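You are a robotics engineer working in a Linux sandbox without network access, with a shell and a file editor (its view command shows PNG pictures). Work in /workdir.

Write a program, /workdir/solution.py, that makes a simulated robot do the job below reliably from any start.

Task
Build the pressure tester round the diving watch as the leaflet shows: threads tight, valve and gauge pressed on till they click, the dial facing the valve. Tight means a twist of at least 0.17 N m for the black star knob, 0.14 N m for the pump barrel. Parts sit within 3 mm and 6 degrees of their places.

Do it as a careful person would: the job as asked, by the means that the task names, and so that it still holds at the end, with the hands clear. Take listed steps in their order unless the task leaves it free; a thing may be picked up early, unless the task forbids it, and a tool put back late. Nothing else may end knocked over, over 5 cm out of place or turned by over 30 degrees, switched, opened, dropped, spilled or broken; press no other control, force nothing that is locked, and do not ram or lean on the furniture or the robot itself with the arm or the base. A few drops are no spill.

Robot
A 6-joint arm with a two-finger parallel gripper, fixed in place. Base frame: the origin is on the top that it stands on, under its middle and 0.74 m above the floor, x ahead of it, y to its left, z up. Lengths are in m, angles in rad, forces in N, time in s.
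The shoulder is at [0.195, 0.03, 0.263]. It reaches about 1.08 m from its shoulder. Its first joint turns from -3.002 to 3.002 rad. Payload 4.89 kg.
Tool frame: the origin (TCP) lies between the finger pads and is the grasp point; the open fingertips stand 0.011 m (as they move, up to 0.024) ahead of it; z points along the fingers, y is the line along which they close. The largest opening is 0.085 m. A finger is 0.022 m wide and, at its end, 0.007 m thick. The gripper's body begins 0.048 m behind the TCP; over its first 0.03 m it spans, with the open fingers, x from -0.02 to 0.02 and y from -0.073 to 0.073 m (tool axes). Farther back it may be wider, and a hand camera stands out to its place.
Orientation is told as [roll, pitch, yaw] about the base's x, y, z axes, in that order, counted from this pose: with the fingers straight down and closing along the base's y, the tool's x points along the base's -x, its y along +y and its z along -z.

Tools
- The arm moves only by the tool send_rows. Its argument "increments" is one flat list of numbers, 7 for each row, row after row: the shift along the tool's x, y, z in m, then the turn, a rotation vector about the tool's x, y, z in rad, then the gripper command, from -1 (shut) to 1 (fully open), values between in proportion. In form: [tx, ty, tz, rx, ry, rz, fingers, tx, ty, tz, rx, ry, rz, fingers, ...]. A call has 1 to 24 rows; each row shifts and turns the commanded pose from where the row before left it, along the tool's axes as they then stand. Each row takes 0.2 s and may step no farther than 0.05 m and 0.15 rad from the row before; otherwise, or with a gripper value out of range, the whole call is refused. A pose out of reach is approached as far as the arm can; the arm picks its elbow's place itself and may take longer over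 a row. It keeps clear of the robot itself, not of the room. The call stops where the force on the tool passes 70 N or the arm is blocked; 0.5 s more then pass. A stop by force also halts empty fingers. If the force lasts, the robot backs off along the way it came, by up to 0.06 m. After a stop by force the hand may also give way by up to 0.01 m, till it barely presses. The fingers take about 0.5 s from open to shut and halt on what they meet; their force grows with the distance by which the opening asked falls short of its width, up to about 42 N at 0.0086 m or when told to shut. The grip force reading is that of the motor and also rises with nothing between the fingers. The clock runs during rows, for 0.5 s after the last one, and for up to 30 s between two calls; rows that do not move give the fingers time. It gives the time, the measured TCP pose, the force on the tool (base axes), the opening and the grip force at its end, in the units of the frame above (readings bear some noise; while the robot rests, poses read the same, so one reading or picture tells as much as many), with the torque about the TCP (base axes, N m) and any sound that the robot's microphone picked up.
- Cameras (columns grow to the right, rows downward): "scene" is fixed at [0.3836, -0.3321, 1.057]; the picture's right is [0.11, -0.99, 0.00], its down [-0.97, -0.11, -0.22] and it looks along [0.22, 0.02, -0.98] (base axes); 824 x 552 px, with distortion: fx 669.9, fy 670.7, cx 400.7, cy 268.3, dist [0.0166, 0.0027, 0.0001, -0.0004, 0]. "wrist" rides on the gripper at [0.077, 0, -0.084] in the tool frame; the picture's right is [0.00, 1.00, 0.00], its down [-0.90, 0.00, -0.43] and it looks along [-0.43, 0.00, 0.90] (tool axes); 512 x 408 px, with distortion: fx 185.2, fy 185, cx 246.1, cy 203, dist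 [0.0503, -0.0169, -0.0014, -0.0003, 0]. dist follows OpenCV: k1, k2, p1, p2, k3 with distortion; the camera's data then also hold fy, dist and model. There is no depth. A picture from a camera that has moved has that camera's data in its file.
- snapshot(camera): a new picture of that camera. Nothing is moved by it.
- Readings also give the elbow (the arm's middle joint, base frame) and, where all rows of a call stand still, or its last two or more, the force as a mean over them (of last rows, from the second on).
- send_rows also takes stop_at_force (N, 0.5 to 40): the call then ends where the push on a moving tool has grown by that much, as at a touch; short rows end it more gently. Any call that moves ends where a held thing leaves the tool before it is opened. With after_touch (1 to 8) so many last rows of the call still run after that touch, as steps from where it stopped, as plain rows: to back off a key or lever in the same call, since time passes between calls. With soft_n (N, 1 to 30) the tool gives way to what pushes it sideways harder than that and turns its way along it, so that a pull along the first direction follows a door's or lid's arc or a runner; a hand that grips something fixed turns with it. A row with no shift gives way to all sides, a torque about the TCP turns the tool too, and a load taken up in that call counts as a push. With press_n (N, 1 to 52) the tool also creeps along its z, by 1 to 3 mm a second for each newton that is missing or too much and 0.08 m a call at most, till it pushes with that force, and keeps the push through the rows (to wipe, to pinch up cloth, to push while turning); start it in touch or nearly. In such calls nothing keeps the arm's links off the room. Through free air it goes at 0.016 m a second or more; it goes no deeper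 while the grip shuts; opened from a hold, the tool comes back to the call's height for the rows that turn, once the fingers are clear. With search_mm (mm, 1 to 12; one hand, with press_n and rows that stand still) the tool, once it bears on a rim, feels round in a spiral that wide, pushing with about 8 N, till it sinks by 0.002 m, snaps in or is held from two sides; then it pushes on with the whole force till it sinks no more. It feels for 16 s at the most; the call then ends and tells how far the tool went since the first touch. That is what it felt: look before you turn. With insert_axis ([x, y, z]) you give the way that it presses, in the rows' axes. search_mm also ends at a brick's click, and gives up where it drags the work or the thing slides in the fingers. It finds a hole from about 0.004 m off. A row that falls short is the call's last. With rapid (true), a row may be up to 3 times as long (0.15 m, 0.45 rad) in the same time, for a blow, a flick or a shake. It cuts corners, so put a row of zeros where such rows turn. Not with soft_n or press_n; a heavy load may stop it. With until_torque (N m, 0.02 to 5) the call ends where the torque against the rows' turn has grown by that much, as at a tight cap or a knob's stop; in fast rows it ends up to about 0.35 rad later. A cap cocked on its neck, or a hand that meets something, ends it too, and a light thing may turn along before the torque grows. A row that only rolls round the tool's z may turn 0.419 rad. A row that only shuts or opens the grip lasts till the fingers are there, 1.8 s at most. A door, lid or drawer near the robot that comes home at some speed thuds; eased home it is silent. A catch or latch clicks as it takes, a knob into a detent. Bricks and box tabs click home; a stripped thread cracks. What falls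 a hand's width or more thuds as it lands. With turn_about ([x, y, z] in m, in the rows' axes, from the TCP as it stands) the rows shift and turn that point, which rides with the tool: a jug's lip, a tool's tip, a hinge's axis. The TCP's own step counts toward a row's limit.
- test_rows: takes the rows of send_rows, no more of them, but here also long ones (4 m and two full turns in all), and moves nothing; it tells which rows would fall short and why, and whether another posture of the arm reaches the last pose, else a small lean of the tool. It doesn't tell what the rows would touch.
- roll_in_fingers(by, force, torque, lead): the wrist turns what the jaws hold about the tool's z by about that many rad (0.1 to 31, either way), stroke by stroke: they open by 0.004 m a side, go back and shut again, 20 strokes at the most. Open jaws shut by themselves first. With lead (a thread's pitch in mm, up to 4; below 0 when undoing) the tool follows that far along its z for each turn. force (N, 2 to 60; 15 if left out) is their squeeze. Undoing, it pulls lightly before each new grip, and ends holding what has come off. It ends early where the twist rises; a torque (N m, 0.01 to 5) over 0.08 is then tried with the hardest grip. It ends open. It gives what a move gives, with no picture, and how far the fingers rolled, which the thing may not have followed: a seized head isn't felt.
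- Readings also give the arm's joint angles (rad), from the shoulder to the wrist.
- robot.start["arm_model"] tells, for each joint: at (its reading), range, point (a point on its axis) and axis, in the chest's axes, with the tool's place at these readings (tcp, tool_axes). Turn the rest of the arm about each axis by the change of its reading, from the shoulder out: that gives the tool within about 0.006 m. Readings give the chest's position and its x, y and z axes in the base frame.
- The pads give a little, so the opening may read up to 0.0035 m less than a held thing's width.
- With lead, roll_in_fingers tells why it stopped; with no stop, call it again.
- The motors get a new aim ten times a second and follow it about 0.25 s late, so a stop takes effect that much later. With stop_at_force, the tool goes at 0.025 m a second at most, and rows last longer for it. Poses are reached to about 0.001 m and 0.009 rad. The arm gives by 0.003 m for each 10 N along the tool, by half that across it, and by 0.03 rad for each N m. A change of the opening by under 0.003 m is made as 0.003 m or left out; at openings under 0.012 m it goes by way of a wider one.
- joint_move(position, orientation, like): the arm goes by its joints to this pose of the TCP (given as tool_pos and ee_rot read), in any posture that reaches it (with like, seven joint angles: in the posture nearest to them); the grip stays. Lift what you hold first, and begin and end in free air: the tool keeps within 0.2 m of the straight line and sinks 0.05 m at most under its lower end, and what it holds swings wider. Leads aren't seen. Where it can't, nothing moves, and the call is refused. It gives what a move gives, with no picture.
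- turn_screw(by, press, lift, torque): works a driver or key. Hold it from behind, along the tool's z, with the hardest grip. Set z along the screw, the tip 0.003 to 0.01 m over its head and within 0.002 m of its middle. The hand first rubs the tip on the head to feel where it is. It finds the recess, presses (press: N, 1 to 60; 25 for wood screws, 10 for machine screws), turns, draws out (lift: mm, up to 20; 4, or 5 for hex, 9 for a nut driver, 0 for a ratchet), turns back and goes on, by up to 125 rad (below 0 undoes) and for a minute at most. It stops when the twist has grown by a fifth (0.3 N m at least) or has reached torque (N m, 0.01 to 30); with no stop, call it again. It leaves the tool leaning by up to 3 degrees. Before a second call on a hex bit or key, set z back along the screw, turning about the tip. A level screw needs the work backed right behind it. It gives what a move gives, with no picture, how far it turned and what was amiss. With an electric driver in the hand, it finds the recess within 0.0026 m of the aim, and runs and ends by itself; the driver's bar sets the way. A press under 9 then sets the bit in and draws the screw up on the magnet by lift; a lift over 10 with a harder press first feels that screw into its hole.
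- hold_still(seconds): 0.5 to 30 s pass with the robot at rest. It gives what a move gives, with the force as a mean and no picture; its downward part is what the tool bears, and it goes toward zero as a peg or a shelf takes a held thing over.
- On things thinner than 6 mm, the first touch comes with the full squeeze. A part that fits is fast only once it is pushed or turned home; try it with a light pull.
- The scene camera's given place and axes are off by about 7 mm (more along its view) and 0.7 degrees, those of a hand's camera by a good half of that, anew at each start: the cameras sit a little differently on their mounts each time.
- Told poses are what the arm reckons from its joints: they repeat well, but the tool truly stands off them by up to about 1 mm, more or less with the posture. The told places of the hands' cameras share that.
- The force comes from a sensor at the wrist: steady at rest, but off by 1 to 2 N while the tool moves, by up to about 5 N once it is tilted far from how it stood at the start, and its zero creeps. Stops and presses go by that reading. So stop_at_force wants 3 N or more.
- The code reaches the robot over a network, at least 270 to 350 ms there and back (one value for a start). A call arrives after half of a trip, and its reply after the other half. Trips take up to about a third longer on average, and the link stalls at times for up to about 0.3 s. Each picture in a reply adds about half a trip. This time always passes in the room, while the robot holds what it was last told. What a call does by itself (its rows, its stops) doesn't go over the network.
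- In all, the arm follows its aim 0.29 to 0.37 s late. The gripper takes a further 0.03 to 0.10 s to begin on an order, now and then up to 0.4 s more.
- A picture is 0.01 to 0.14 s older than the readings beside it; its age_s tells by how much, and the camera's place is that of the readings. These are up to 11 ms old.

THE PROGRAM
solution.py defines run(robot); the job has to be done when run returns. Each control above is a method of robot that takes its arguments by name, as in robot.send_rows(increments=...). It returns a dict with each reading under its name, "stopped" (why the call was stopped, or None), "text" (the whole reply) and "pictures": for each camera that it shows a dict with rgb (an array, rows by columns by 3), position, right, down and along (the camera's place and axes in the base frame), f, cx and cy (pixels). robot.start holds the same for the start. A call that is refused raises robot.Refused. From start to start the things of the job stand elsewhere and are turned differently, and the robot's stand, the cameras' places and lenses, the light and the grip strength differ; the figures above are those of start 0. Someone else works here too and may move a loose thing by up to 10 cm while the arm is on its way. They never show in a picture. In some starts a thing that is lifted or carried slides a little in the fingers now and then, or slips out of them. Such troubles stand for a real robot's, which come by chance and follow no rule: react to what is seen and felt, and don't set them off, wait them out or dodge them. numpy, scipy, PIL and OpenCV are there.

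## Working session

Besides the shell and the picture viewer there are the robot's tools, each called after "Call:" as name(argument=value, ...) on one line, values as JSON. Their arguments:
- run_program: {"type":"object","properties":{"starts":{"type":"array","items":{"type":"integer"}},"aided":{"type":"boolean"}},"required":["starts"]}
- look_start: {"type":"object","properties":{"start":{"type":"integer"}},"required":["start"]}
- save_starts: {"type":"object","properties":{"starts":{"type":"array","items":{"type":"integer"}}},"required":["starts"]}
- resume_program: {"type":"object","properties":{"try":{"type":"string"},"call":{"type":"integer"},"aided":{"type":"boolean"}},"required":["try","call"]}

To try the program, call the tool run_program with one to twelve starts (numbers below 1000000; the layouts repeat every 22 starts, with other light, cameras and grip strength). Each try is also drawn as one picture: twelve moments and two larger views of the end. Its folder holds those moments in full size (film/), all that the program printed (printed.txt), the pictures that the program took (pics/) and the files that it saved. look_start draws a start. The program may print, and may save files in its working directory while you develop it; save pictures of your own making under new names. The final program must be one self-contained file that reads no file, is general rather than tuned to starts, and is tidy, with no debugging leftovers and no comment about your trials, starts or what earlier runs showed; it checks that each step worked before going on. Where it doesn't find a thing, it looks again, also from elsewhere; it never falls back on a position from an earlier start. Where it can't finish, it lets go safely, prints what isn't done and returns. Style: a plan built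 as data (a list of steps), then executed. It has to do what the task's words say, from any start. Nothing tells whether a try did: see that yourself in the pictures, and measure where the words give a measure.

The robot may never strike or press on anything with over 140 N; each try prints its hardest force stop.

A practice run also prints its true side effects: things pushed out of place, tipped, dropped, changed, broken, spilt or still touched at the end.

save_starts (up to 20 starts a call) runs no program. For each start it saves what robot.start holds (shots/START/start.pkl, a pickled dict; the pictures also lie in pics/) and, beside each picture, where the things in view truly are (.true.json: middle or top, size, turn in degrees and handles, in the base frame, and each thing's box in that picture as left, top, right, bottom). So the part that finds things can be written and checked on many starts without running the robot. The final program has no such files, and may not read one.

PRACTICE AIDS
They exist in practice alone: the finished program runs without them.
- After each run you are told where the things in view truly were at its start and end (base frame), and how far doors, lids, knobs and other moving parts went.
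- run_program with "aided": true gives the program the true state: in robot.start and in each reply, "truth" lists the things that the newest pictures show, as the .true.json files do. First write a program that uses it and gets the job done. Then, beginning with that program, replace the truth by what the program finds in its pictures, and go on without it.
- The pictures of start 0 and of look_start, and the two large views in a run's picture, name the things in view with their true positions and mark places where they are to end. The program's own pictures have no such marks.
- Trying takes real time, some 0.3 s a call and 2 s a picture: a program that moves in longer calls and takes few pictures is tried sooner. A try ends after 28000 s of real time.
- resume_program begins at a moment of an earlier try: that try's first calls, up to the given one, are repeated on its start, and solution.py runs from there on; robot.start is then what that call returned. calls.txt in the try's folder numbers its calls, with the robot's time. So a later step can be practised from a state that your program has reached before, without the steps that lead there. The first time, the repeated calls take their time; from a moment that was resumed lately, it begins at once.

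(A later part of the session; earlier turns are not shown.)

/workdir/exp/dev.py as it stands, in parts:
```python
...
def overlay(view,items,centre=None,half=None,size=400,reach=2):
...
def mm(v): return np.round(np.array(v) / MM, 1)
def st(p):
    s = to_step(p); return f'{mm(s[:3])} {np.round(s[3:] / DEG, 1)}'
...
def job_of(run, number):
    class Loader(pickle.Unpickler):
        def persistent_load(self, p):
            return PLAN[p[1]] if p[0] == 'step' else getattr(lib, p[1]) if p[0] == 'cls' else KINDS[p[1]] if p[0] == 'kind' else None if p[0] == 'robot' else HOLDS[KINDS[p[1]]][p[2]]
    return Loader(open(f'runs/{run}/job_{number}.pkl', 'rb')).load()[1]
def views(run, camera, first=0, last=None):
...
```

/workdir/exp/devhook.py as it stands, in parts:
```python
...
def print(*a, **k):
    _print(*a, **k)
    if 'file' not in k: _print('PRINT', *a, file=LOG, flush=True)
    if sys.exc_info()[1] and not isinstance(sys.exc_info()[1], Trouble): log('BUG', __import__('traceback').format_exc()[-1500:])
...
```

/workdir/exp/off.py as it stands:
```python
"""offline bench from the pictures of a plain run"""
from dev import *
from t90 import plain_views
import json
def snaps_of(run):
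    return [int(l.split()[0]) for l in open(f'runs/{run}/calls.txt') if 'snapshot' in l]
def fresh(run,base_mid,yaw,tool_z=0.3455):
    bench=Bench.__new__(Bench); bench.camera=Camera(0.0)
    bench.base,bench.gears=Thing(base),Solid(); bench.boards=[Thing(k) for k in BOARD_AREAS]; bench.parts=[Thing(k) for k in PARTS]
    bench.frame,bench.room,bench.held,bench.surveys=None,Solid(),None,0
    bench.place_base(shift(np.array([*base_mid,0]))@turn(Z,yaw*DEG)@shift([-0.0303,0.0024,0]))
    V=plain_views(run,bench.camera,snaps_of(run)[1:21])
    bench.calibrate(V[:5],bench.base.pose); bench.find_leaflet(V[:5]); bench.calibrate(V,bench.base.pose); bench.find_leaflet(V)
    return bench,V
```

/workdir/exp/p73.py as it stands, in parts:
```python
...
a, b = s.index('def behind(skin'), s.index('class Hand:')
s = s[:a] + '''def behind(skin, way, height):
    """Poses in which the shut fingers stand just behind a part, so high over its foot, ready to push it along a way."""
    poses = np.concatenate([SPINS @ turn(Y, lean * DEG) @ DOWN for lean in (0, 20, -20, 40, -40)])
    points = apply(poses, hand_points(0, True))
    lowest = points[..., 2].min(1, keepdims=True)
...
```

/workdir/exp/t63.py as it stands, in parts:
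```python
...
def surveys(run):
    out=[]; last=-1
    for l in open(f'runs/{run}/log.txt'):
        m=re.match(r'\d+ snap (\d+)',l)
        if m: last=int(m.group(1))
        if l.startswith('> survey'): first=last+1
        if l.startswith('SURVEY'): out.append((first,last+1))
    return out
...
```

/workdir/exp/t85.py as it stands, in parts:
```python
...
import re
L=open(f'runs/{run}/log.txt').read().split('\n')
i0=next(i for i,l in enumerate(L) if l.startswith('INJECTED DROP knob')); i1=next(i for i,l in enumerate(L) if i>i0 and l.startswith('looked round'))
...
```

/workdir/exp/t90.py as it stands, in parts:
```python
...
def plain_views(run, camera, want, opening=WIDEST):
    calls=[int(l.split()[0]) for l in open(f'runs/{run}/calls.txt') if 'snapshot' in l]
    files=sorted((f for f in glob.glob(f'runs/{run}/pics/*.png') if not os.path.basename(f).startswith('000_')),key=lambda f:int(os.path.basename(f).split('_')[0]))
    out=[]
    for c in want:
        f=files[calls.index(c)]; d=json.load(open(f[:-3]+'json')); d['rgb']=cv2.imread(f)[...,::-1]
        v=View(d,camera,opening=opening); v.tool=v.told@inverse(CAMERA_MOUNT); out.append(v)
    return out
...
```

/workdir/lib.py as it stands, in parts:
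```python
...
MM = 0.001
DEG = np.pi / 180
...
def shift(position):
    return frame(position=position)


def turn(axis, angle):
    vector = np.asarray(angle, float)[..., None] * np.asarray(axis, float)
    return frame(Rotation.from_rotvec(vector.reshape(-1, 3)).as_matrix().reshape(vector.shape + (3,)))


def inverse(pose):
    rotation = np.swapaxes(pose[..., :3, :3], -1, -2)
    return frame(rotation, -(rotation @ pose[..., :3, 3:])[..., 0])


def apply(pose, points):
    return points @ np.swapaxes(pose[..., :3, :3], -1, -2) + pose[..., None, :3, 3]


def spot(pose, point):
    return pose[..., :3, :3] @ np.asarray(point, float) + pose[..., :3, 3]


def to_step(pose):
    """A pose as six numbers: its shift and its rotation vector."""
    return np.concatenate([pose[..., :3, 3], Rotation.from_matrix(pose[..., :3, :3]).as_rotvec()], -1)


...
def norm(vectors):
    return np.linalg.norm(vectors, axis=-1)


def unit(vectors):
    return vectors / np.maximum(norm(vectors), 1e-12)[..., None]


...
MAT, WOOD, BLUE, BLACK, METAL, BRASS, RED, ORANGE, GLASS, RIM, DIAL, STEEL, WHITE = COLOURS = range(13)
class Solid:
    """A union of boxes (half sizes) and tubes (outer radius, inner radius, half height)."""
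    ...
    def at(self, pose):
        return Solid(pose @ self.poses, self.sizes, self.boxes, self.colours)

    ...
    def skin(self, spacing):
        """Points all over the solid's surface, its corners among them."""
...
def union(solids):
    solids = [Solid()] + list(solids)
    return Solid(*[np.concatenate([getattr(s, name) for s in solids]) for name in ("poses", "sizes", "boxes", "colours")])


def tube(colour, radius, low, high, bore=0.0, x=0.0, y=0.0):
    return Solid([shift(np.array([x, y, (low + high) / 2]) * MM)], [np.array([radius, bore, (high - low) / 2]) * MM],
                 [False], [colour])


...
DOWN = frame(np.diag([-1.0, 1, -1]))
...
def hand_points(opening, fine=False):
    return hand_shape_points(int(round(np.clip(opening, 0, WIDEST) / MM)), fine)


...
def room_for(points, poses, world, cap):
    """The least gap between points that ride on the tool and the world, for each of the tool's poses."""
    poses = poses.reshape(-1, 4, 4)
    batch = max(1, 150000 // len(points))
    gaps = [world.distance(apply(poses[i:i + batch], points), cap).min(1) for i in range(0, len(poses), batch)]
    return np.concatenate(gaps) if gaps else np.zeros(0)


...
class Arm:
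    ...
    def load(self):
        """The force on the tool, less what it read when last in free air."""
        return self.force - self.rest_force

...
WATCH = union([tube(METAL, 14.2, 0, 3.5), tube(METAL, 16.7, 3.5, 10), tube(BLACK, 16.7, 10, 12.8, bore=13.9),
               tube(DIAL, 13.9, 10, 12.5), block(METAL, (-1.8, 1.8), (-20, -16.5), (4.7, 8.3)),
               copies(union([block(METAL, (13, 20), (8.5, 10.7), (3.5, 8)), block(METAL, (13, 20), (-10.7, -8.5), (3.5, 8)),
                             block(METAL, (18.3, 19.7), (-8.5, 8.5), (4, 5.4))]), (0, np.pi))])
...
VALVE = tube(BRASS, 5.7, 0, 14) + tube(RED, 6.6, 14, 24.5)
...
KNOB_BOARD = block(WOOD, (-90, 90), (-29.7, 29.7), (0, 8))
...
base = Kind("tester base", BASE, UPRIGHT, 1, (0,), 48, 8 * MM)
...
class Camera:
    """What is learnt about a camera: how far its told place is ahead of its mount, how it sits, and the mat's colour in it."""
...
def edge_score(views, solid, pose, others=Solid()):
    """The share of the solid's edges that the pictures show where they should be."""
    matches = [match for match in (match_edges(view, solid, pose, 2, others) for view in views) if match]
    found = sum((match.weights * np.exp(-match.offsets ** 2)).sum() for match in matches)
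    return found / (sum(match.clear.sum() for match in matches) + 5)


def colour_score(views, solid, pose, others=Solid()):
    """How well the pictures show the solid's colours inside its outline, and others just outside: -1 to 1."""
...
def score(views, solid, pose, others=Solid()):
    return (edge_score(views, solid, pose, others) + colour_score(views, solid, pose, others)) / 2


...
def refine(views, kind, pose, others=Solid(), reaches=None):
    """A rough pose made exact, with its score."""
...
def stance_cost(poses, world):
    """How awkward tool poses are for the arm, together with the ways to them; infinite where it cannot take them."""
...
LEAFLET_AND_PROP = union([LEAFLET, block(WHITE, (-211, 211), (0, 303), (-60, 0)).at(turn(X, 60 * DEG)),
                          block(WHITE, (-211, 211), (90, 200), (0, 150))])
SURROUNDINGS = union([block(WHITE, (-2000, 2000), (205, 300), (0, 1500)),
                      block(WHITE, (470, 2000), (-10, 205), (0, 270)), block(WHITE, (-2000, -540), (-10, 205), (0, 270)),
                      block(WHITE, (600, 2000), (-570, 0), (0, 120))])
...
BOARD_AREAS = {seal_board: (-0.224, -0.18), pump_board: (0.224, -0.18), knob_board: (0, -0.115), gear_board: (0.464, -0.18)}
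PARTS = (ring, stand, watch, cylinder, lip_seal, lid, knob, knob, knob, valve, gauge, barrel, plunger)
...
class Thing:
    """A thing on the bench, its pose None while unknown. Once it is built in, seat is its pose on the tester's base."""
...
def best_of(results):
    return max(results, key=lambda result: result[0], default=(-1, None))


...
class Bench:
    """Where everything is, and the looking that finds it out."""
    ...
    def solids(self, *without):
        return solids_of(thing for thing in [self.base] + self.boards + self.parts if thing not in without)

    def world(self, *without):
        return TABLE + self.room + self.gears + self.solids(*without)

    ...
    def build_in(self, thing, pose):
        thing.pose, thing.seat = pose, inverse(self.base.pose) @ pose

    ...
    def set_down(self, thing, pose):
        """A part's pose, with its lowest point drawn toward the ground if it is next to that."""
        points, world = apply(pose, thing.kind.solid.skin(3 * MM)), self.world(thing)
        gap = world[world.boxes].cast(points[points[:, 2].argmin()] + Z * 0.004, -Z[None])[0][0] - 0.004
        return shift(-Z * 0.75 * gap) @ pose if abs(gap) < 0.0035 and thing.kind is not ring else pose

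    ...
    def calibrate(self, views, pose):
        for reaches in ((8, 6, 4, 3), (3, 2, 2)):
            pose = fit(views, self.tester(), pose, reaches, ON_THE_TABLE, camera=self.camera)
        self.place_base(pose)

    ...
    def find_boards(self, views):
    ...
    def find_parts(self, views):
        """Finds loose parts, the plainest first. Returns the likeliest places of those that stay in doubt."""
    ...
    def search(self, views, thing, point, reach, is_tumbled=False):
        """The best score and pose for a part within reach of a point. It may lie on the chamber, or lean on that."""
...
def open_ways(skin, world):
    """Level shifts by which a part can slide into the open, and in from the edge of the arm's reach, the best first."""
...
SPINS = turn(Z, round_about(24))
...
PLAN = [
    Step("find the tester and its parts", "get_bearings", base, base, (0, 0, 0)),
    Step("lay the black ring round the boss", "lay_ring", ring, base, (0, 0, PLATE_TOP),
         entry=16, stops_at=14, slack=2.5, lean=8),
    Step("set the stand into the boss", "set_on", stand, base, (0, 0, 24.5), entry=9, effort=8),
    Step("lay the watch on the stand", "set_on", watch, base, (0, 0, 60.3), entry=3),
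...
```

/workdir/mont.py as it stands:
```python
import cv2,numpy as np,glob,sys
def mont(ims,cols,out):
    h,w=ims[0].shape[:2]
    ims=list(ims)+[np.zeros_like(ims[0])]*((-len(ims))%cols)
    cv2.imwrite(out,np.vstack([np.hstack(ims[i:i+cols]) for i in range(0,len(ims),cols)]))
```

```bash
cd /workdir; cat exp/dev.py | head -30; cat exp/t90.py | head -24; cat > exp/t103.py <<'E'
from off import *
import pickle
run='054_start333'
bench,V=fresh(run,(0.244,-0.589),-89); bench.find_boards(V)
for k,z in ((ring,22),(stand,24.5)):
    t=next(t for t in bench.parts if t.kind is k); bench.build_in(t,bench.base.pose@shift(Z*z*MM))
th=next(t for t in bench.parts if t.kind is watch)
seat=shift(Z*60.3*MM)
for calls in ([200,202,204],[208,210,212],[214,216,218],[220,222,224],[226,228,230]):
    W=plain_views(run,bench.camera,calls); bench.calibrate(W,bench.base.pose)
    S=bench.base.pose@seat
    for name,p in (('seat',S),('flip',S@turn(Z,np.pi)),('up',shift(Z*0.003)@S),('flipup',shift(Z*0.003)@S@turn(Z,np.pi))):
        q,pose=refine(W,watch,p,bench.solids(th))
        print(calls,name,round(q,2),st(inverse(p)@pose),'e %.2f c %.2f'%(edge_score(W,WATCH,pose,bench.solids(th)),colour_score(W,WATCH,pose,bench.solids(th))),[('%.2f/%.2f'%(edge_score([w],WATCH,pose,bench.solids(th)),colour_score([w],WATCH,pose,bench.solids(th)))) for w in W])
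E
time python3 exp/t103.py
```

```text
import sys; sys.path.insert(0,'/workdir')
from lib import *
import pickle,time,glob
from mont import mont
np.set_printoptions(precision=3,suppress=True,linewidth=200)
def load(path):
    d=pickle.load(open(path,'rb')); cam=Camera(); sc=Camera()
    for l in d['log']:
        l['view']=View(l['pic'],cam,l['pose'],l['opening']) if l['cam']=='wrist' else View(l['pic'],sc)
    d['cam']=cam; d['scene']=sc; d['T']={t['name']:t for t in d['start']['truth']}
    return d
def base_truth(d):
    t=d['T']['tester base']; return shift(np.array(t['centre'])*[1,1,0])@turn(Z,t['yaw']*DEG)@shift([-0.0303,0.0024,0])
def bgr(view): return np.clip(view.image[...,::-1]*(165/WHITE_LEVEL),0,255).astype(np.uint8)
def overlay(view,items,centre=None,half=None,size=400,reach=2):
    if centre is None:
        s,p=items[0]; lo,hi=s.at(p).bounds(); centre=(lo.min(0)+hi.max(0))/2; half=half or norm(hi.max(0)-lo.min(0))*0.6
    c,dep=view.project(centre); k=size/(2*half*view.focal/dep)
    M=np.array([[k,0,size/2-k*c[0]],[0,k,size/2-k*c[1]]])
    im=cv2.warpAffine(bgr(view),M,(size,size),flags=cv2.INTER_CUBIC)
    for s,p in items:
        m=match_edges(view,s,p,reach)
        if m is None: continue
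        px=view.project(apply(p,m.points))[0]*k+M[:,2]
        for q,w,o in zip(px,m.weights,m.offsets):
            cv2.circle(im,(int(round(q[0]*8)),int(round(q[1]*8))),8,(0,255,0) if w>0.1 and abs(o)<0.7 else (255,0,255),-1,cv2.LINE_AA,3)
    return im

def calibrated(s,run='009'):
    import os
from dev import *
import json
def plain_views(run, camera, want, opening=WIDEST):
    calls=[int(l.split()[0]) for l in open(f'runs/{run}/calls.txt') if 'snapshot' in l]
    files=sorted((f for f in glob.glob(f'runs/{run}/pics/*.png') if not os.path.basename(f).startswith('000_')),key=lambda f:int(os.path.basename(f).split('_')[0]))
    out=[]
    for c in want:
        f=files[calls.index(c)]; d=json.load(open(f[:-3]+'json')); d['rgb']=cv2.imread(f)[...,::-1]
        v=View(d,camera,opening=opening); v.tool=v.told@inverse(CAMERA_MOUNT); out.append(v)
    return out
if __name__=='__main__':
  for run,ref,p,sets in (('034_start306','035_start306',(0.099,-0.478,0.003),[((84,87,91),95),((109,111,113),116),((127,129,131),134),((148,150,153),156),((177,179,182),185),((196,198,202),206)]),
                       ('034_start307','035_start307',(0.354,-0.34,0.003),[((97,99,101),104),((118,120,122),125),((139,141,143),147),((161,163,166),169)])):
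    job=job_of(ref,1); bench=job.bench; th=next(t for t in bench.parts if t.kind is ring)
    print(run,'ahead',bench.camera.ahead,st(bench.camera.error),'offset',mm(job.arm.offset))
    for loc,pre in sets:
        V=plain_views(run,bench.camera,loc); W=plain_views(run,bench.camera,[pre],0.0234)
        th.pose=None
        q,pose=bench.search(V,th,np.array(p),0.05)
        q2,pose2=refine(V+W,ring,pose,bench.solids(th),(2,2))
        print(loc,round(q,2),mm(centre(ring,pose)),round(angle_between(pose[:3,2],Z)/DEG,1),'| pre',round(q2,2),mm(centre(ring,pose2)),round(angle_between(pose2[:3,2],Z)/DEG,1))
[200, 202, 204] seat 0.37 [-1.3  0.1  0. ] [ 1.5  4.8 -3.9] e 0.33 c 0.41 ['0.62/0.45', '0.17/0.30', '0.18/0.44']
[200, 202, 204] flip 0.38 [1.3 0.1 0.1] [-0.5 -4.8 -4.5] e 0.33 c 0.43 ['0.63/0.51', '0.17/0.29', '0.18/0.44']
[200, 202, 204] up 0.37 [-1.3 -0.4 -2.5] [-0.8  5.  -4.2] e 0.33 c 0.41 ['0.62/0.44', '0.17/0.31', '0.18/0.45']
[200, 202, 204] flipup 0.38 [ 1.4  0.5 -2.5] [ 1.2 -5.6 -4.9] e 0.34 c 0.42 ['0.63/0.50', '0.16/0.29', '0.19/0.44']
[208, 210, 212] seat 0.4 [-0.3  0.6  0.3] [ 3.8  1.3 -4.5] e 0.33 c 0.46 ['0.63/0.50', '0.17/0.31', '0.18/0.43']
[208, 210, 212] flip 0.4 [ 0.1 -0.6  0.2] [-4.  -0.3 -4.3] e 0.33 c 0.46 ['0.64/0.54', '0.16/0.30', '0.18/0.40']
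[208, 210, 212] up 0.39 [-0.4  0.6 -2.6] [ 3.5  1.9 -4.6] e 0.33 c 0.46 ['0.62/0.51', '0.17/0.30', '0.18/0.42']
[208, 210, 212] flipup 0.39 [ 0.7 -0.5 -2.7] [-3.4 -3.1 -4.6] e 0.32 c 0.46 ['0.62/0.55', '0.17/0.28', '0.18/0.42']
[214, 216, 218] seat 0.36 [-0.5 -0.8  0. ] [-4.3  2.1 -5.8] e 0.29 c 0.42 ['0.40/0.50', '0.26/0.42', '0.18/0.30']
[214, 216, 218] flip 0.35 [ 0.5  0.7 -0. ] [ 4.1 -2.3 -5.7] e 0.28 c 0.41 ['0.40/0.48', '0.24/0.39', '0.19/0.31']
[214, 216, 218] up 0.35 [-0.5 -0.8 -3. ] [-4.3  2.2 -5.8] e 0.29 c 0.42 ['0.40/0.50', '0.26/0.42', '0.18/0.29']
[214, 216, 218] flipup 0.35 [ 0.5  0.7 -3. ] [ 4.  -2.1 -5.8] e 0.28 c 0.41 ['0.40/0.48', '0.24/0.39', '0.19/0.31']
[220, 222, 224] seat 0.37 [ 0.5 -0.5  0.3] [ 1.9 -2.2 -2.6] e 0.26 c 0.47 ['0.38/0.53', '0.20/0.46', '0.18/0.37']
[220, 222, 224] flip 0.35 [-0.4  0.4  0.2] [-2.3  2.  -2.4] e 0.25 c 0.44 ['0.37/0.53', '0.19/0.42', '0.17/0.33']
[220, 222, 224] up 0.36 [ 0.4  0.1 -2.8] [ 3.5 -1.7 -4.6] e 0.26 c 0.47 ['0.37/0.53', '0.21/0.47', '0.18/0.35']
[220, 222, 224] flipup 0.35 [-0.4 -0.1 -2.9] [-3.7  1.7 -4.3] e 0.25 c 0.44 ['0.36/0.52', '0.20/0.43', '0.18/0.33']
[226, 228, 230] seat 0.3 [-1.   1.7  2.1] [ 3.9  1.3 -0. ] e 0.24 c 0.37 ['0.18/0.25', '0.35/0.47', '0.18/0.34']
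[226, 228, 230] flip 0.31 [ 1.  -1.7  2. ] [-3.8 -1.2 -0.1] e 0.24 c 0.38 ['0.17/0.25', '0.34/0.47', '0.18/0.38']
[226, 228, 230] up 0.3 [-0.9  1.5 -0.8] [ 3.2  0.5 -1.3] e 0.24 c 0.37 ['0.17/0.27', '0.33/0.47', '0.19/0.34']
[226, 228, 230] flipup 0.31 [ 0.8 -1.2 -0.7] [-2.6 -0.2 -2.2] e 0.23 c 0.38 ['0.16/0.26', '0.33/0.47', '0.19/0.39']
real	0m12.413s
user	0m12.443s
sys	0m0.245s
```

```bash
cd /workdir; for f in runs/04[0-9]_*/log.txt runs/05*_*/log.txt; do awk -v f=$f '/^=====/{s=$0} /^inspected/{ if (s ~ /lay the watch/) print substr(f,6,13), $0}' $f; done | cut -c1-150 | tail -60
cat > exp/t104.py <<'E'
from off import *
run='054_start333'
bench,V=fresh(run,(0.244,-0.589),-89); bench.find_boards(V)
for k,z in ((ring,22),(stand,24.5)):
    t=next(t for t in bench.parts if t.kind is k); bench.build_in(t,bench.base.pose@shift(Z*z*MM))
th=next(t for t in bench.parts if t.kind is watch)
seat=shift(Z*60.3*MM); ims=[]
for calls in ([200,202,204],[214,216,218]):
    W=plain_views(run,bench.camera,calls); bench.calibrate(W,bench.base.pose)
    S=bench.base.pose@seat@turn(Z,-4*DEG)
    ims+=[overlay(w,[(WATCH,S)],half=0.04,size=380) for w in W]
mont(ims,3,'v/m.png')
E
python3 exp/t104.py
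```

```text
049_start31/l inspected 0.4 [1.1 0.4] 3.6 err [-0.7 -0.1  0.1] tilt 3.4 true 0 yaw -180 z 0.067
049_start310/ inspected 0.4 [ 0.8 -0.3] 3.8 err [-0.6 -0.4 -0.6] tilt 3.3 true 0 yaw -178 z 0.067
049_start314/ inspected 0.42 [ 0.3 -0.6] 3.7 err [-0.6 -1.  -0.9] tilt 3.5 true 0 yaw 179 z 0.067
049_start315/ inspected 0.62 [ 0.4 -0.7] 0.6 err [-0.7 -0.3 -1.1] tilt 0.6 true 0 yaw -42 z 0.044
049_start315/ inspected 0.36 [ 0.4 -0.6] 3.8 err [-0.3 -1.4 -0.9] tilt 3.3 true 0 yaw -179 z 0.067
049_start317/ inspected 0.43 [ 0.6 -0.5] 4.1 err [ 0.2 -1.4 -0.8] tilt 3.5 true 0 yaw -178 z 0.067
049_start319/ inspected 0.41 [ 1.2 -0.8] 4.1 err [-1.6 -0.1 -1.1] tilt 3.9 true 0 yaw -179 z 0.067
049_start35/l inspected 0.4 [ 0.  -0.3] 3.4 err [ 0.6  0.6 -0.6] tilt 3.0 true 0 yaw -180 z 0.067
049_start45/l inspected 0.43 [ 0.2 -0.6] 2.2 err [-0.7  0.9 -0.9] tilt 1.8 true 0 yaw -179 z 0.067
049_start53/l inspected 0.44 [0.9 0.2] 3.0 err [-1.   0.3 -0.1] tilt 2.1 true 0 yaw -179 z 0.067
049_start9/lo inspected 0.44 [ 1.2 -0.4] 3.1 err [ 0.2  0.5 -0.7] tilt 2.3 true 0 yaw -179 z 0.067
053_start300/ inspected 0.37 [ 0.4 -0.5] 1.5 err [-1.2 -0.2 -0.8] tilt 1.3 true 0 yaw -180 z 0.067
053_start303/ inspected 0.51 [ 0.3 -0.4] 2.6 err [-0.6 -0.5 -0.7] tilt 2.5 true 0 yaw -180 z 0.067
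053_start305/ inspected 0.35 [ 1.2 -1. ] 2.3 err [-1.1 -0.1 -1.3] tilt 2.2 true 0 yaw 179 z 0.067
053_start307/ inspected 0.39 [ 0.5 -0.8] 3.1 err [ 0.2  0.6 -1.1] tilt 2.8 true 0 yaw 179 z 0.067
053_start308/ inspected 0.43 [ 0.7 -1. ] 5.3 err [ 0.6 -1.2 -1.3] tilt 4.3 true 0 yaw -177 z 0.067
053_start317/ inspected 0.42 [ 0.9 -0.2] 3.8 err [ 0.1 -0.6 -0.5] tilt 3.4 true 0 yaw -179 z 0.067
053_start321/ inspected 0.45 [ 1.  -0.3] 2.7 err [-1.1 -0.2 -0.6] tilt 2.2 true 0 yaw -180 z 0.067
053_start324/ inspected 0.37 [ 0.5 -0.3] 3.6 err [-0.8 -0.9 -0.6] tilt 3.5 true 0 yaw -180 z 0.067
053_start326/ inspected 0.44 [ 0.6 -0.7] 3.0 err [ 0.1  0.5 -1. ] tilt 2.2 true 0 yaw -178 z 0.067
053_start328/ inspected 0.43 [ 0.6 -0.7] 3.4 err [ 0.1 -1.  -1. ] tilt 3.3 true 0 yaw -180 z 0.067
```

View /workdir/v/m.png

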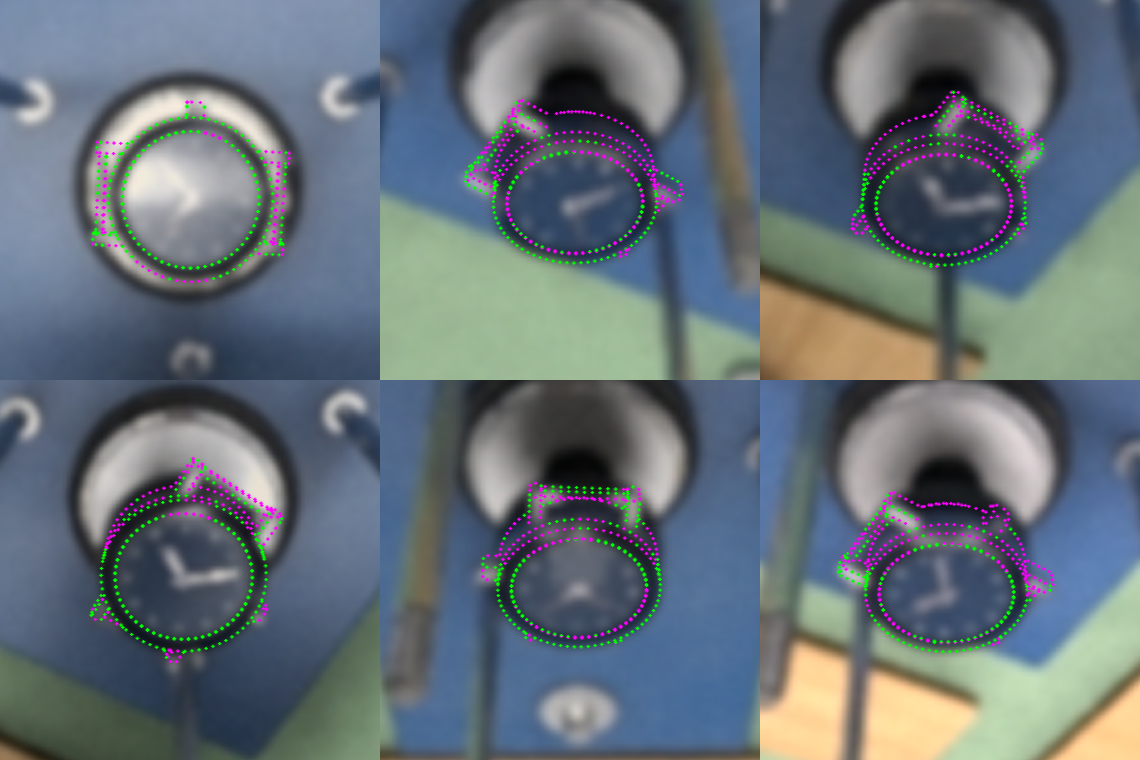

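```bash
cd /workdir; sed -n 30,80p exp/dev.py; cat src/20_robot.py | sed -n 1,142p | grep -n "def hand_points" -A22; grep -n "def gripper" -A22 src/20_robot.py; grep -n "def room_for" -A14 src/*.py; grep -n "SPINS =" src/*.py
```

```text
    import os
    d=load(f'runs/{run}_start{s}/data.pkl'); f=f'runs/{run}_start{s}/cal.pkl'
    if os.path.exists(f): d['cam'].error,d['scene'].error,d['base']=pickle.load(open(f,'rb'))
    else:
        V=[l['view'] for l in d['log'] if l['cam']=='wrist']; K=spread_of((5,5,0.3),(0.05,0.05,2))
        B=fit(V[:6],BASE,base_truth(d),(10,8,6,4,3),known=K,camera=d['cam']); d['base']=fit(V,BASE,B,(3,2,2),known=K,camera=d['cam'])
        pickle.dump((d['cam'].error,d['scene'].error,d['base']),open(f,'wb'))
    d['V']=[l['view'] for l in d['log'] if l['cam']=='wrist']
    return d
SOL={'black seal ring':RING,'watch stand':STAND,'diving watch':WATCH,'clear cylinder':CYLINDER,'orange lip seal':LIP_SEAL,'chamber lid':LID,'pump plunger':PLUNGER,'black star knob':KNOB,'pressure gauge':GAUGE,'red bleed valve':VALVE,'pump barrel':BARREL}
def middle(s):
    p=s.skin(0.002); return (p.min(0)+p.max(0))/2

KINDS = {k.name: k for k in (ring, stand, watch, cylinder, lip_seal, lid, knob, valve, gauge, barrel, plunger, base, leaflet, seal_board, pump_board, knob_board, gear_board)}
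def mm(v): return np.round(np.array(v) / MM, 1)
def st(p):
    s = to_step(p); return f'{mm(s[:3])} {np.round(s[3:] / DEG, 1)}'
def state(run,tag):
    d=pickle.load(open(glob.glob(f'runs/{run}*')[0]+f'/state_{tag}.pkl','rb'))
    bench = Bench.__new__(Bench); bench.camera = Camera()
    bench.camera.error, bench.camera.mat, bench.fixtures = d['error'], d['mat'], Solid(*d['fixtures'])
    bench.leaflet=d.get('leaflet'); bench.things = [Thing(KINDS[n], p, s) for n, p, s in d['things']]; bench.base = next(t for t in bench.things if t.kind is base)
    return bench
def shots(run,bench):
    S=pickle.load(open(glob.glob(f'runs/{run}*')[0]+'/shots.pkl','rb')); V=[]
    for s in S:
        v=View(s['pic'],bench.camera,opening=s['last']['opening']); v.tool=v.told@inverse(CAMERA_MOUNT); v.n=s['n']; v.truth=s['reply'].get('truth'); V.append(v)
    return V
def get(bench,kind): return next(t for t in bench.things if t.kind is kind)

import lib, os
class Spy:
    pass
def job_of(run, number):
    class Loader(pickle.Unpickler):
        def persistent_load(self, p):
            return PLAN[p[1]] if p[0] == 'step' else getattr(lib, p[1]) if p[0] == 'cls' else KINDS[p[1]] if p[0] == 'kind' else None if p[0] == 'robot' else HOLDS[KINDS[p[1]]][p[2]]
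    return Loader(open(f'runs/{run}/job_{number}.pkl', 'rb')).load()[1]
def views(run, camera, first=0, last=None):
    S = pickle.load(open(f'runs/{run}/shots.pkl', 'rb'))
    files = sorted((f for f in glob.glob(f'runs/{run}/pics/*.png') if not os.path.basename(f).startswith('000_')), key=lambda f: int(os.path.basename(f).split('_')[0]))
    import json
    k0 = next(k for k, f in enumerate(files) if norm(np.subtract(json.load(open(f[:-3] + 'json'))['position'], S[0]['pic']['position'])) < 3e-4)
    files = files[k0:]
    V = []
    for i, (s, f) in list(enumerate(zip(S, files)))[first:last]:
        if s['cam'] != 'wrist': continue
        v = View(dict(s['pic'], rgb=cv2.imread(f)[..., ::-1]), camera, opening=s['opening']); v.tool = v.told @ inverse(CAMERA_MOUNT); v.n = s['n']; v.i = i; v.truth = s['truth']; V.append(v)
    return V
def truths(V):
    TT = {}
50:def hand_points(opening, fine=False):
51-    return hand_shape_points(int(round(np.clip(opening, 0, WIDEST) / MM)), fine)
52-
53-
54-def links(joints):
55-    """The tool's poses, and the arm's corners from the shoulder to the wrist, for rows of joint angles."""
56-    pan, lift, bend, pitch, yaw, roll = np.atleast_2d(joints).T[..., None]
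57-    out = np.cos(pan) * X + np.sin(pan) * Y
58-    side = np.cross(Z, out)
59-    elbow = SHOULDER + UPPER_ARM * (np.sin(lift) * out + np.cos(lift) * Z)
60-    first = elbow + FOREARM * (np.sin(lift + bend) * out + np.cos(lift + bend) * Z)
61-    droop = lift + bend - pitch
62-    ahead = np.cos(droop) * out - np.sin(droop) * Z
63-    second = first + SIDESTEP * side
64-    third = second + WRIST * ahead
65-    z = np.cos(yaw) * side - np.sin(yaw) * np.cross(ahead, side)
66-    x = -ahead * np.cos(roll) - np.cross(z, ahead) * np.sin(roll)
67-    corners = (SHOULDER + 0.135 * side, elbow + 0.135 * side, elbow + 0.019 * side, first + 0.019 * side, first, second, third)
68-    return frame(np.stack([x, np.cross(z, x), z], -1), third + HAND * z), corners
69-
70-
71-def joints_for(poses):
72-    """Joint angles for tool poses, in the posture that the arm starts in; NaN where there are none."""
24:def gripper_shape(opening_mm):
25-    half, tip = opening_mm / 2, fingertip(opening_mm * MM) / MM
26-    knee = (0, np.interp(opening_mm, (0, 60, 85), (57, 66, 67.5)), np.interp(opening_mm, (0, 60, 85), (-64, -82, -89)))
27-    ankle = (0, half + 26, tip - 50)
28-    finger = union([block(BLACK, (-11, 11), (half, half + 7), (tip - 37.5, tip)),
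29-                    block(BLACK, (-8, 8), (half + 7, half + 14), (tip - 42, tip - 6)),
30-                    block(BLACK, (-13.5, 13.5), (half + 1, half + 34), (tip - 56, tip - 41)),
31-                    bar(BLACK, (0, 12.7, -80), (0, half + 7.5, tip - 43), X, 38, 14),
32-                    bar(BLACK, ankle, knee, X, 27, 17),
33-                    bar(BLACK, (0, 30, -84), np.add(knee, (0, 7, 0)), X, 25, 20)])
34-    return union([copies(finger, (0, np.pi)), block(BLACK, (-15, 15), (-44, 44), (-106, -68)),
35-                  block(BLACK, (-15, 15), (-28, 28), (-68, -49)), tube(BLACK, 38.5, -200, -106),
36-                  block(BLACK, (-56, -31), (-17, 17), (-123, -86))])
37-
38-
39:def gripper(opening):
40-    return gripper_shape(int(round(np.clip(opening, 0, WIDEST) / MM)))
41-
42-
43-@lru_cache(None)
44-def hand_shape_points(opening_mm, fine):
45-    solid = gripper_shape(opening_mm) + CAMERA_HOUSING
46-    points = np.concatenate([solid[[0, 1, 6, 7]].skin(3 * MM), solid.skin(6 * MM)]) if fine else solid.skin(24 * MM)
47-    return points[np.unique(np.round(points / (2 * MM)), axis=0, return_index=True)[1]]
48-
49-
50-def hand_points(opening, fine=False):
51-    return hand_shape_points(int(round(np.clip(opening, 0, WIDEST) / MM)), fine)
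52-
53-
54-def links(joints):
55-    """The tool's poses, and the arm's corners from the shoulder to the wrist, for rows of joint angles."""
56-    pan, lift, bend, pitch, yaw, roll = np.atleast_2d(joints).T[..., None]
57-    out = np.cos(pan) * X + np.sin(pan) * Y
58-    side = np.cross(Z, out)
59-    elbow = SHOULDER + UPPER_ARM * (np.sin(lift) * out + np.cos(lift) * Z)
60-    first = elbow + FOREARM * (np.sin(lift + bend) * out + np.cos(lift + bend) * Z)
61-    droop = lift + bend - pitch
src/20_robot.py:137:def room_for(points, poses, world, cap):
src/20_robot.py-138-    """The least gap between points that ride on the tool and the world, for each of the tool's poses."""
src/20_robot.py-139-    poses = poses.reshape(-1, 4, 4)
src/20_robot.py-140-    batch = max(1, 150000 // len(points))
src/20_robot.py-141-    gaps = [world.distance(apply(poses[i:i + batch], points), cap).min(1) for i in range(0, len(poses), batch)]
src/20_robot.py-142-    return np.concatenate(gaps) if gaps else np.zeros(0)
src/65_screwing.py:4:SPINS = turn(Z, round_about(24))
```

```bash
cd /workdir; cat > exp/t105.py <<'E'
from off import *
import pickle
run='054_start337'
bench,V=fresh(run,(0.577,-0.242),-46); 
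bench.find_boards(V)
bench.find_parts(V)
def build(k,seat):
    t=next(t for t in bench.parts if t.kind is k and t.seat is None); bench.build_in(t,bench.base.pose@seat)
for s in PLAN:
    if s.action in('lay_ring','set_on','screw_on') and s.host is base and s.kind is not barrel: build(s.kind,s.seat)
th=next(t for t in bench.parts if t.kind is valve)
out=[]
for calls in ([764,767,770],[798,801,804]):
    W=plain_views(run,bench.camera,calls); bench.calibrate(W,bench.base.pose)
    q,pose=bench.search(W,th,np.array([0.638,-0.205,0.007]),0.03); th.pose=bench.set_down(th,pose)
    print(q,st(inverse(bench.base.pose)@shift(th.centre)),bench.base.pose[:3,:3].T@th.pose[:3,2]); out.append(th.pose)
kb=bench.boards[2]; print('board',st(inverse(bench.base.pose)@kb.pose), score(W,KNOB_BOARD,kb.pose), st(inverse(bench.base.pose)@refine(W,knob_board,kb.pose)[1]))
for t in bench.parts: print(t.kind.name, None if t.pose is None else mm(t.centre))
pickle.dump((bench.base.pose,bench.frame,[b.pose for b in bench.boards],[(t.pose,t.seat) for t in bench.parts],out),open('exp/b337.pkl','wb'))
E
time python3 exp/t105.py
```

```text
0.6985557280667021 [40.4 68.8  6.4] [ 0.   0.  45.7] [-0.934 -0.345  0.089]
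0.7023138815822496 [53.7 66.5  6.5] [ 0.   0.  45.5] [-0.991 -0.079  0.106]
board [ 23.  119.4   0.3] [-0.1  0.  -1.7] 0.6800456331723362 [ 23.  120.   -1.1] [-0.1 -0.  -1.7]
black seal ring [ 556.8 -219.2   24.5]
watch stand [ 556.8 -219.2   43.6]
diving watch [ 555.6 -220.3   66.7]
clear cylinder [ 556.8 -219.2   67. ]
orange lip seal [ 556.8 -219.2  107.2]
chamber lid [ 564.7 -211.4  130. ]
black star knob [ 589.6 -186.9  129.1]
black star knob [ 512.5 -206.9  129.1]
black star knob [ 568.4 -263.7  129.1]
red bleed valve [ 641.9 -210.8    6.5]
pressure gauge [693.2 -85.6   9.5]
pump barrel [ 562.8 -424.4   12.8]
pump plunger [ 918.1 -270.1   45.5]
real	0m50.934s
user	0m50.776s
sys	0m0.456s
```

```bash
cd /workdir; cat > exp/b337.py <<'E'
from off import *
import pickle
def bench337():
    B,F,boards,parts,out=pickle.load(open('exp/b337.pkl','rb'))
    bench=Bench.__new__(Bench); bench.camera=Camera(0.0)
    bench.base,bench.gears=Thing(base,B),Solid(); bench.boards=[Thing(k,p) for k,p in zip(BOARD_AREAS,boards)]; bench.parts=[Thing(k,p,s) for k,(p,s) in zip(PARTS,parts)]
    bench.frame,bench.held,bench.surveys=F,None,0; bench.room=(LEAFLET_AND_PROP + SURROUNDINGS).at(F)
    return bench,next(t for t in bench.parts if t.kind is valve),out
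E
cat > exp/t106.py <<'E'
from b337 import *
bench,th,out=bench337(); R=bench.base.pose[:3,:3]
def behind2(skin, way, height, rolls):
    poses = np.concatenate([SPINS @ turn(Y, lean * DEG) @ turn(X, roll*DEG) @ DOWN for lean in (0, 20, -20, 40, -40) for roll in rolls])
    points = apply(poses, hand_points(0, True))
    lowest = points[..., 2].min(1, keepdims=True)
    is_low = points[..., 2] < lowest + max(np.ptp(skin[:, 2]) - height, 0.003)
    places = skin.mean(0) - (points * is_low[..., None]).sum(1) / is_low.sum(1)[:, None]
    places[:, 2:] = skin[:, 2].min() + height - lowest
    front = np.where(is_low, (points + places[:, None]) @ way, -np.inf).max(1)
    return shift(places + np.outer((skin @ way).min() - front - 0.003, way)) @ poses
for p in out:
    th.pose=p; world=bench.world(th); skin=apply(p,VALVE.skin(3*MM))
    print('---')
    for height, way in itertools.product((0.0025, 0.65 * np.ptp(skin[:, 2])), open_ways(skin, world)):
        o=[]
        for rolls in ((0,),(20,-20),(35,-35)):
            t=time.time()
            poses = behind2(skin, unit(way), height, rolls)
            poses = poses[np.isfinite(stance_cost(shift(way + 0.008 * unit(way)) @ poses, world))]
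            for share in np.linspace(0, 1, 6):
                poses = poses[room_for(hand_points(0, True), shift(share * way) @ poses, world, 0.003) > 1.5 * MM]
            o.append((int(np.isfinite(stance_cost(poses, world)).sum()),round(time.time()-t,1)))
        print(mm(height),mm(R.T@way),o)
E
time python3 exp/t106.py
```

```text
---
2.5 [-19.4   5.    0. ] [(0, 0.1), (0, 0.2), (0, 0.2)]
2.5 [19.3  5.3  0. ] [(0, 0.1), (0, 0.2), (0, 0.2)]
2.5 [20.   0.2  0. ] [(0, 0.1), (0, 0.2), (0, 0.2)]
2.5 [-20.   -0.2   0. ] [(0, 0.1), (0, 0.2), (0, 0.2)]
2.5 [-17.4   9.9   0. ] [(0, 0.1), (0, 0.2), (0, 0.2)]
2.5 [17.2 10.1  0. ] [(0, 0.1), (0, 0.2), (0, 0.2)]
9.2 [-19.4   5.    0. ] [(0, 0.1), (0, 0.1), (0, 0.2)]
9.2 [19.3  5.3  0. ] [(0, 0.1), (0, 0.2), (0, 0.2)]
9.2 [20.   0.2  0. ] [(0, 0.1), (0, 0.2), (0, 0.2)]
9.2 [-20.   -0.2   0. ] [(0, 0.1), (0, 0.2), (6, 0.2)]
9.2 [-17.4   9.9   0. ] [(0, 0.1), (0, 0.2), (0, 0.2)]
9.2 [17.2 10.1  0. ] [(0, 0.1), (0, 0.2), (0, 0.2)]
---
2.5 [-29.    7.5   0. ] [(0, 0.1), (0, 0.2), (0, 0.2)]
2.5 [19.3  5.3  0. ] [(0, 0.1), (0, 0.2), (0, 0.2)]
2.5 [-17.4   9.9   0. ] [(0, 0.1), (0, 0.2), (0, 0.1)]
2.5 [17.2 10.1  0. ] [(0, 0.1), (0, 0.2), (0, 0.2)]
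2.5 [20.   0.2  0. ] [(0, 0.1), (0, 0.2), (0, 0.2)]
2.5 [-20.   -0.2   0. ] [(0, 0.1), (0, 0.1), (0, 0.2)]
2.5 [-14.3  14.    0. ] [(0, 0.1), (0, 0.2), (0, 0.2)]
2.5 [14.  14.3  0. ] [(0, 0.1), (0, 0.2), (0, 0.2)]
2.5 [-10.1  17.2   0. ] [(0, 0.1), (0, 0.2), (0, 0.2)]
9.5 [-29.    7.5   0. ] [(0, 0.1), (0, 0.2), (0, 0.2)]
9.5 [19.3  5.3  0. ] [(0, 0.1), (0, 0.2), (0, 0.2)]
9.5 [-17.4   9.9   0. ] [(0, 0.1), (0, 0.1), (0, 0.2)]
9.5 [17.2 10.1  0. ] [(0, 0.1), (0, 0.2), (0, 0.2)]
9.5 [20.   0.2  0. ] [(0, 0.1), (0, 0.2), (0, 0.2)]
9.5 [-20.   -0.2   0. ] [(0, 0.1), (0, 0.2), (2, 0.2)]
9.5 [-14.3  14.    0. ] [(0, 0.1), (0, 0.1), (0, 0.2)]
9.5 [14.  14.3  0. ] [(0, 0.1), (0, 0.2), (0, 0.2)]
9.5 [-10.1  17.2   0. ] [(0, 0.1), (0, 0.1), (0, 0.2)]
real	0m12.761s
user	0m24.608s
sys	0m0.544s
```

```bash
cd /workdir; cat > exp/t107.py <<'E'
from dev import *
import re,sys
LUGS=WATCH[4:]
top=union([tube(BLACK, 16.7, 10, 12.8, bore=13.9), tube(DIAL, 13.9, 10, 12.5)])
ALT={'old':WATCH,'top':top+LUGS,'black':tube(BLACK,16.7,3.5,12.8,bore=13.9)+tube(DIAL,13.9,10,12.5)+LUGS,'black2':tube(BLACK,16.7,8,12.8,bore=13.9)+tube(DIAL,13.9,10,12.5)+LUGS}
res={k:[] for k in ALT}
runs=sorted(glob.glob('runs/049_start*')+glob.glob('runs/053_start*'))
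for run in runs:
    run=run[5:]
    L=open(f'runs/{run}/log.txt').read().split('\n')
    i=next(i for i,l in enumerate(L) if l.startswith('===== 4 '))
    snaps=[int(l.split()[2]) for l in L[:i] if re.match(r'\d+ snap',l)][-3:]
    job=job_of(run,4); b=job.bench; th=next(t for t in b.parts if t.kind is watch)
    V=views(run,b.camera,snaps[0],snaps[-1]+1)
    T=[t for v in V for t in v.truth if t['name']=='diving watch'][-1]; Bt=[t for v in V for t in v.truth if t['name']=='tester base'][-1]
    yaw=(T['yaw']-Bt['yaw']+90)%180-90
    S=b.base.pose@shift(Z*60.3*MM); o=''
    for name,solid in ALT.items():
        k=replace(watch,solid=solid)
        q,p=best_of(refine(V,k,s,b.solids(th)) for s in (S,shift(Z*0.003)@S))
        e=to_step(inverse(S)@p); c=spot(inverse(S)@p,Z*0.01)-Z*0.01
        res[name].append((q,norm(e[3:5])/DEG,e[5]/DEG-yaw,norm(c[:2])/MM,c[2]/MM))
        o+=f' | {name} q{q:.2f} tilt {res[name][-1][1]:.1f} dyaw {res[name][-1][2]:.1f}'
    print(run,yaw,o,flush=True)
for k,r in res.items():
    r=np.array(r); print(k,'min',r.min(0),'mean',r.mean(0),'max',r.max(0))
E
time python3 exp/t107.py
```

```text
049_start31 0.0  | old q0.40 tilt 3.3 dyaw 1.3 | top q0.45 tilt 3.8 dyaw 1.2 | black q0.40 tilt 3.8 dyaw 1.3 | black2 q0.44 tilt 4.6 dyaw 1.2
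049_start310 2.0  | old q0.40 tilt 3.3 dyaw -0.3 | top q0.44 tilt 3.8 dyaw 0.0 | black q0.39 tilt 1.5 dyaw 0.8 | black2 q0.42 tilt 3.3 dyaw 0.2
049_start314 -1.0  | old q0.42 tilt 3.5 dyaw -0.2 | top q0.47 tilt 4.6 dyaw 0.4 | black q0.42 tilt 2.8 dyaw 0.2 | black2 q0.45 tilt 5.0 dyaw 0.4
049_start315 1.0  | old q0.36 tilt 3.3 dyaw -2.7 | top q0.39 tilt 2.4 dyaw -2.7 | black q0.37 tilt 3.6 dyaw -2.8 | black2 q0.37 tilt 2.6 dyaw -2.9
049_start317 2.0  | old q0.43 tilt 3.5 dyaw 0.3 | top q0.47 tilt 4.3 dyaw 0.3 | black q0.44 tilt 3.9 dyaw 0.2 | black2 q0.46 tilt 4.1 dyaw 0.3
049_start319 1.0  | old q0.41 tilt 3.9 dyaw -2.0 | top q0.45 tilt 4.3 dyaw -1.6 | black q0.40 tilt 4.1 dyaw -1.5 | black2 q0.43 tilt 4.5 dyaw -1.6
049_start35 0.0  | old q0.40 tilt 3.0 dyaw 1.6 | top q0.44 tilt 3.6 dyaw 1.5 | black q0.40 tilt 3.4 dyaw 1.2 | black2 q0.42 tilt 3.8 dyaw 1.2
049_start45 1.0  | old q0.43 tilt 1.8 dyaw 0.3 | top q0.48 tilt 2.6 dyaw 0.1 | black q0.42 tilt 2.1 dyaw 0.1 | black2 q0.46 tilt 3.7 dyaw 0.2
049_start53 1.0  | old q0.44 tilt 2.1 dyaw 1.1 | top q0.50 tilt 2.8 dyaw 1.1 | black q0.43 tilt 2.6 dyaw 1.5 | black2 q0.47 tilt 3.1 dyaw 1.1
049_start9 1.0  | old q0.44 tilt 2.3 dyaw 1.2 | top q0.49 tilt 3.2 dyaw 1.3 | black q0.45 tilt 2.3 dyaw 1.1 | black2 q0.47 tilt 3.6 dyaw 1.4
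053_start300 0.0  | old q0.37 tilt 1.0 dyaw 0.6 | top q0.42 tilt 2.6 dyaw 0.6 | black q0.37 tilt 3.5 dyaw 1.1 | black2 q0.40 tilt 2.3 dyaw 0.5
053_start303 0.0  | old q0.51 tilt 2.5 dyaw -0.7 | top q0.54 tilt 2.8 dyaw -0.7 | black q0.51 tilt 2.4 dyaw -0.6 | black2 q0.53 tilt 3.1 dyaw -0.5
053_start305 -1.0  | old q0.35 tilt 2.2 dyaw 0.2 | top q0.41 tilt 1.8 dyaw 0.7 | black q0.34 tilt 2.0 dyaw 0.2 | black2 q0.39 tilt 3.3 dyaw 1.0
053_start307 -1.0  | old q0.39 tilt 2.8 dyaw -0.5 | top q0.44 tilt 3.1 dyaw -0.3 | black q0.38 tilt 3.0 dyaw -0.5 | black2 q0.42 tilt 3.4 dyaw -0.3
053_start308 3.0  | old q0.43 tilt 4.3 dyaw 0.0 | top q0.46 tilt 3.8 dyaw -0.1 | black q0.43 tilt 3.6 dyaw 0.2 | black2 q0.45 tilt 4.0 dyaw -0.0
053_start317 1.0  | old q0.42 tilt 3.4 dyaw 0.6 | top q0.47 tilt 4.0 dyaw 0.2 | black q0.43 tilt 3.6 dyaw 0.5 | black2 q0.45 tilt 3.9 dyaw 0.4
053_start321 0.0  | old q0.45 tilt 2.2 dyaw 1.5 | top q0.50 tilt 2.8 dyaw 1.1 | black q0.45 tilt 1.9 dyaw 0.8 | black2 q0.47 tilt 2.7 dyaw 1.0
053_start324 0.0  | old q0.37 tilt 3.6 dyaw 0.6 | top q0.43 tilt 3.3 dyaw 0.6 | black q0.36 tilt 3.7 dyaw 0.5 | black2 q0.42 tilt 4.6 dyaw 0.7
053_start326 2.0  | old q0.44 tilt 2.2 dyaw -0.0 | top q0.48 tilt 2.5 dyaw 0.1 | black q0.43 tilt 2.0 dyaw -0.0 | black2 q0.46 tilt 2.7 dyaw 0.1
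053_start328 0.0  | old q0.43 tilt 3.3 dyaw 0.4 | top q0.47 tilt 4.1 dyaw 0.3 | black q0.43 tilt 2.6 dyaw -0.1 | black2 q0.45 tilt 4.1 dyaw 0.2
old min [ 0.348  1.01  -2.724  0.055 -1.124] mean [ 0.415  2.873  0.165  0.574 -0.502] max [0.513 4.311 1.601 1.275 0.282]
top min [ 0.388  1.771 -2.704  0.134 -1.076] mean [ 0.46   3.315  0.207  0.544 -0.402] max [0.542 4.572 1.467 1.062 0.367]
black min [ 0.342  1.491 -2.837  0.042 -1.198] mean [ 0.413  2.917  0.207  0.593 -0.647] max [0.514 4.134 1.478 1.495 0.23 ]
black2 min [ 0.371  2.287 -2.858  0.137 -1.072] mean [ 0.44   3.62   0.229  0.569 -0.412] max [0.529 5.018 1.362 1.026 0.339]
real	0m8.634s
user	0m8.752s
sys	0m0.080s
```

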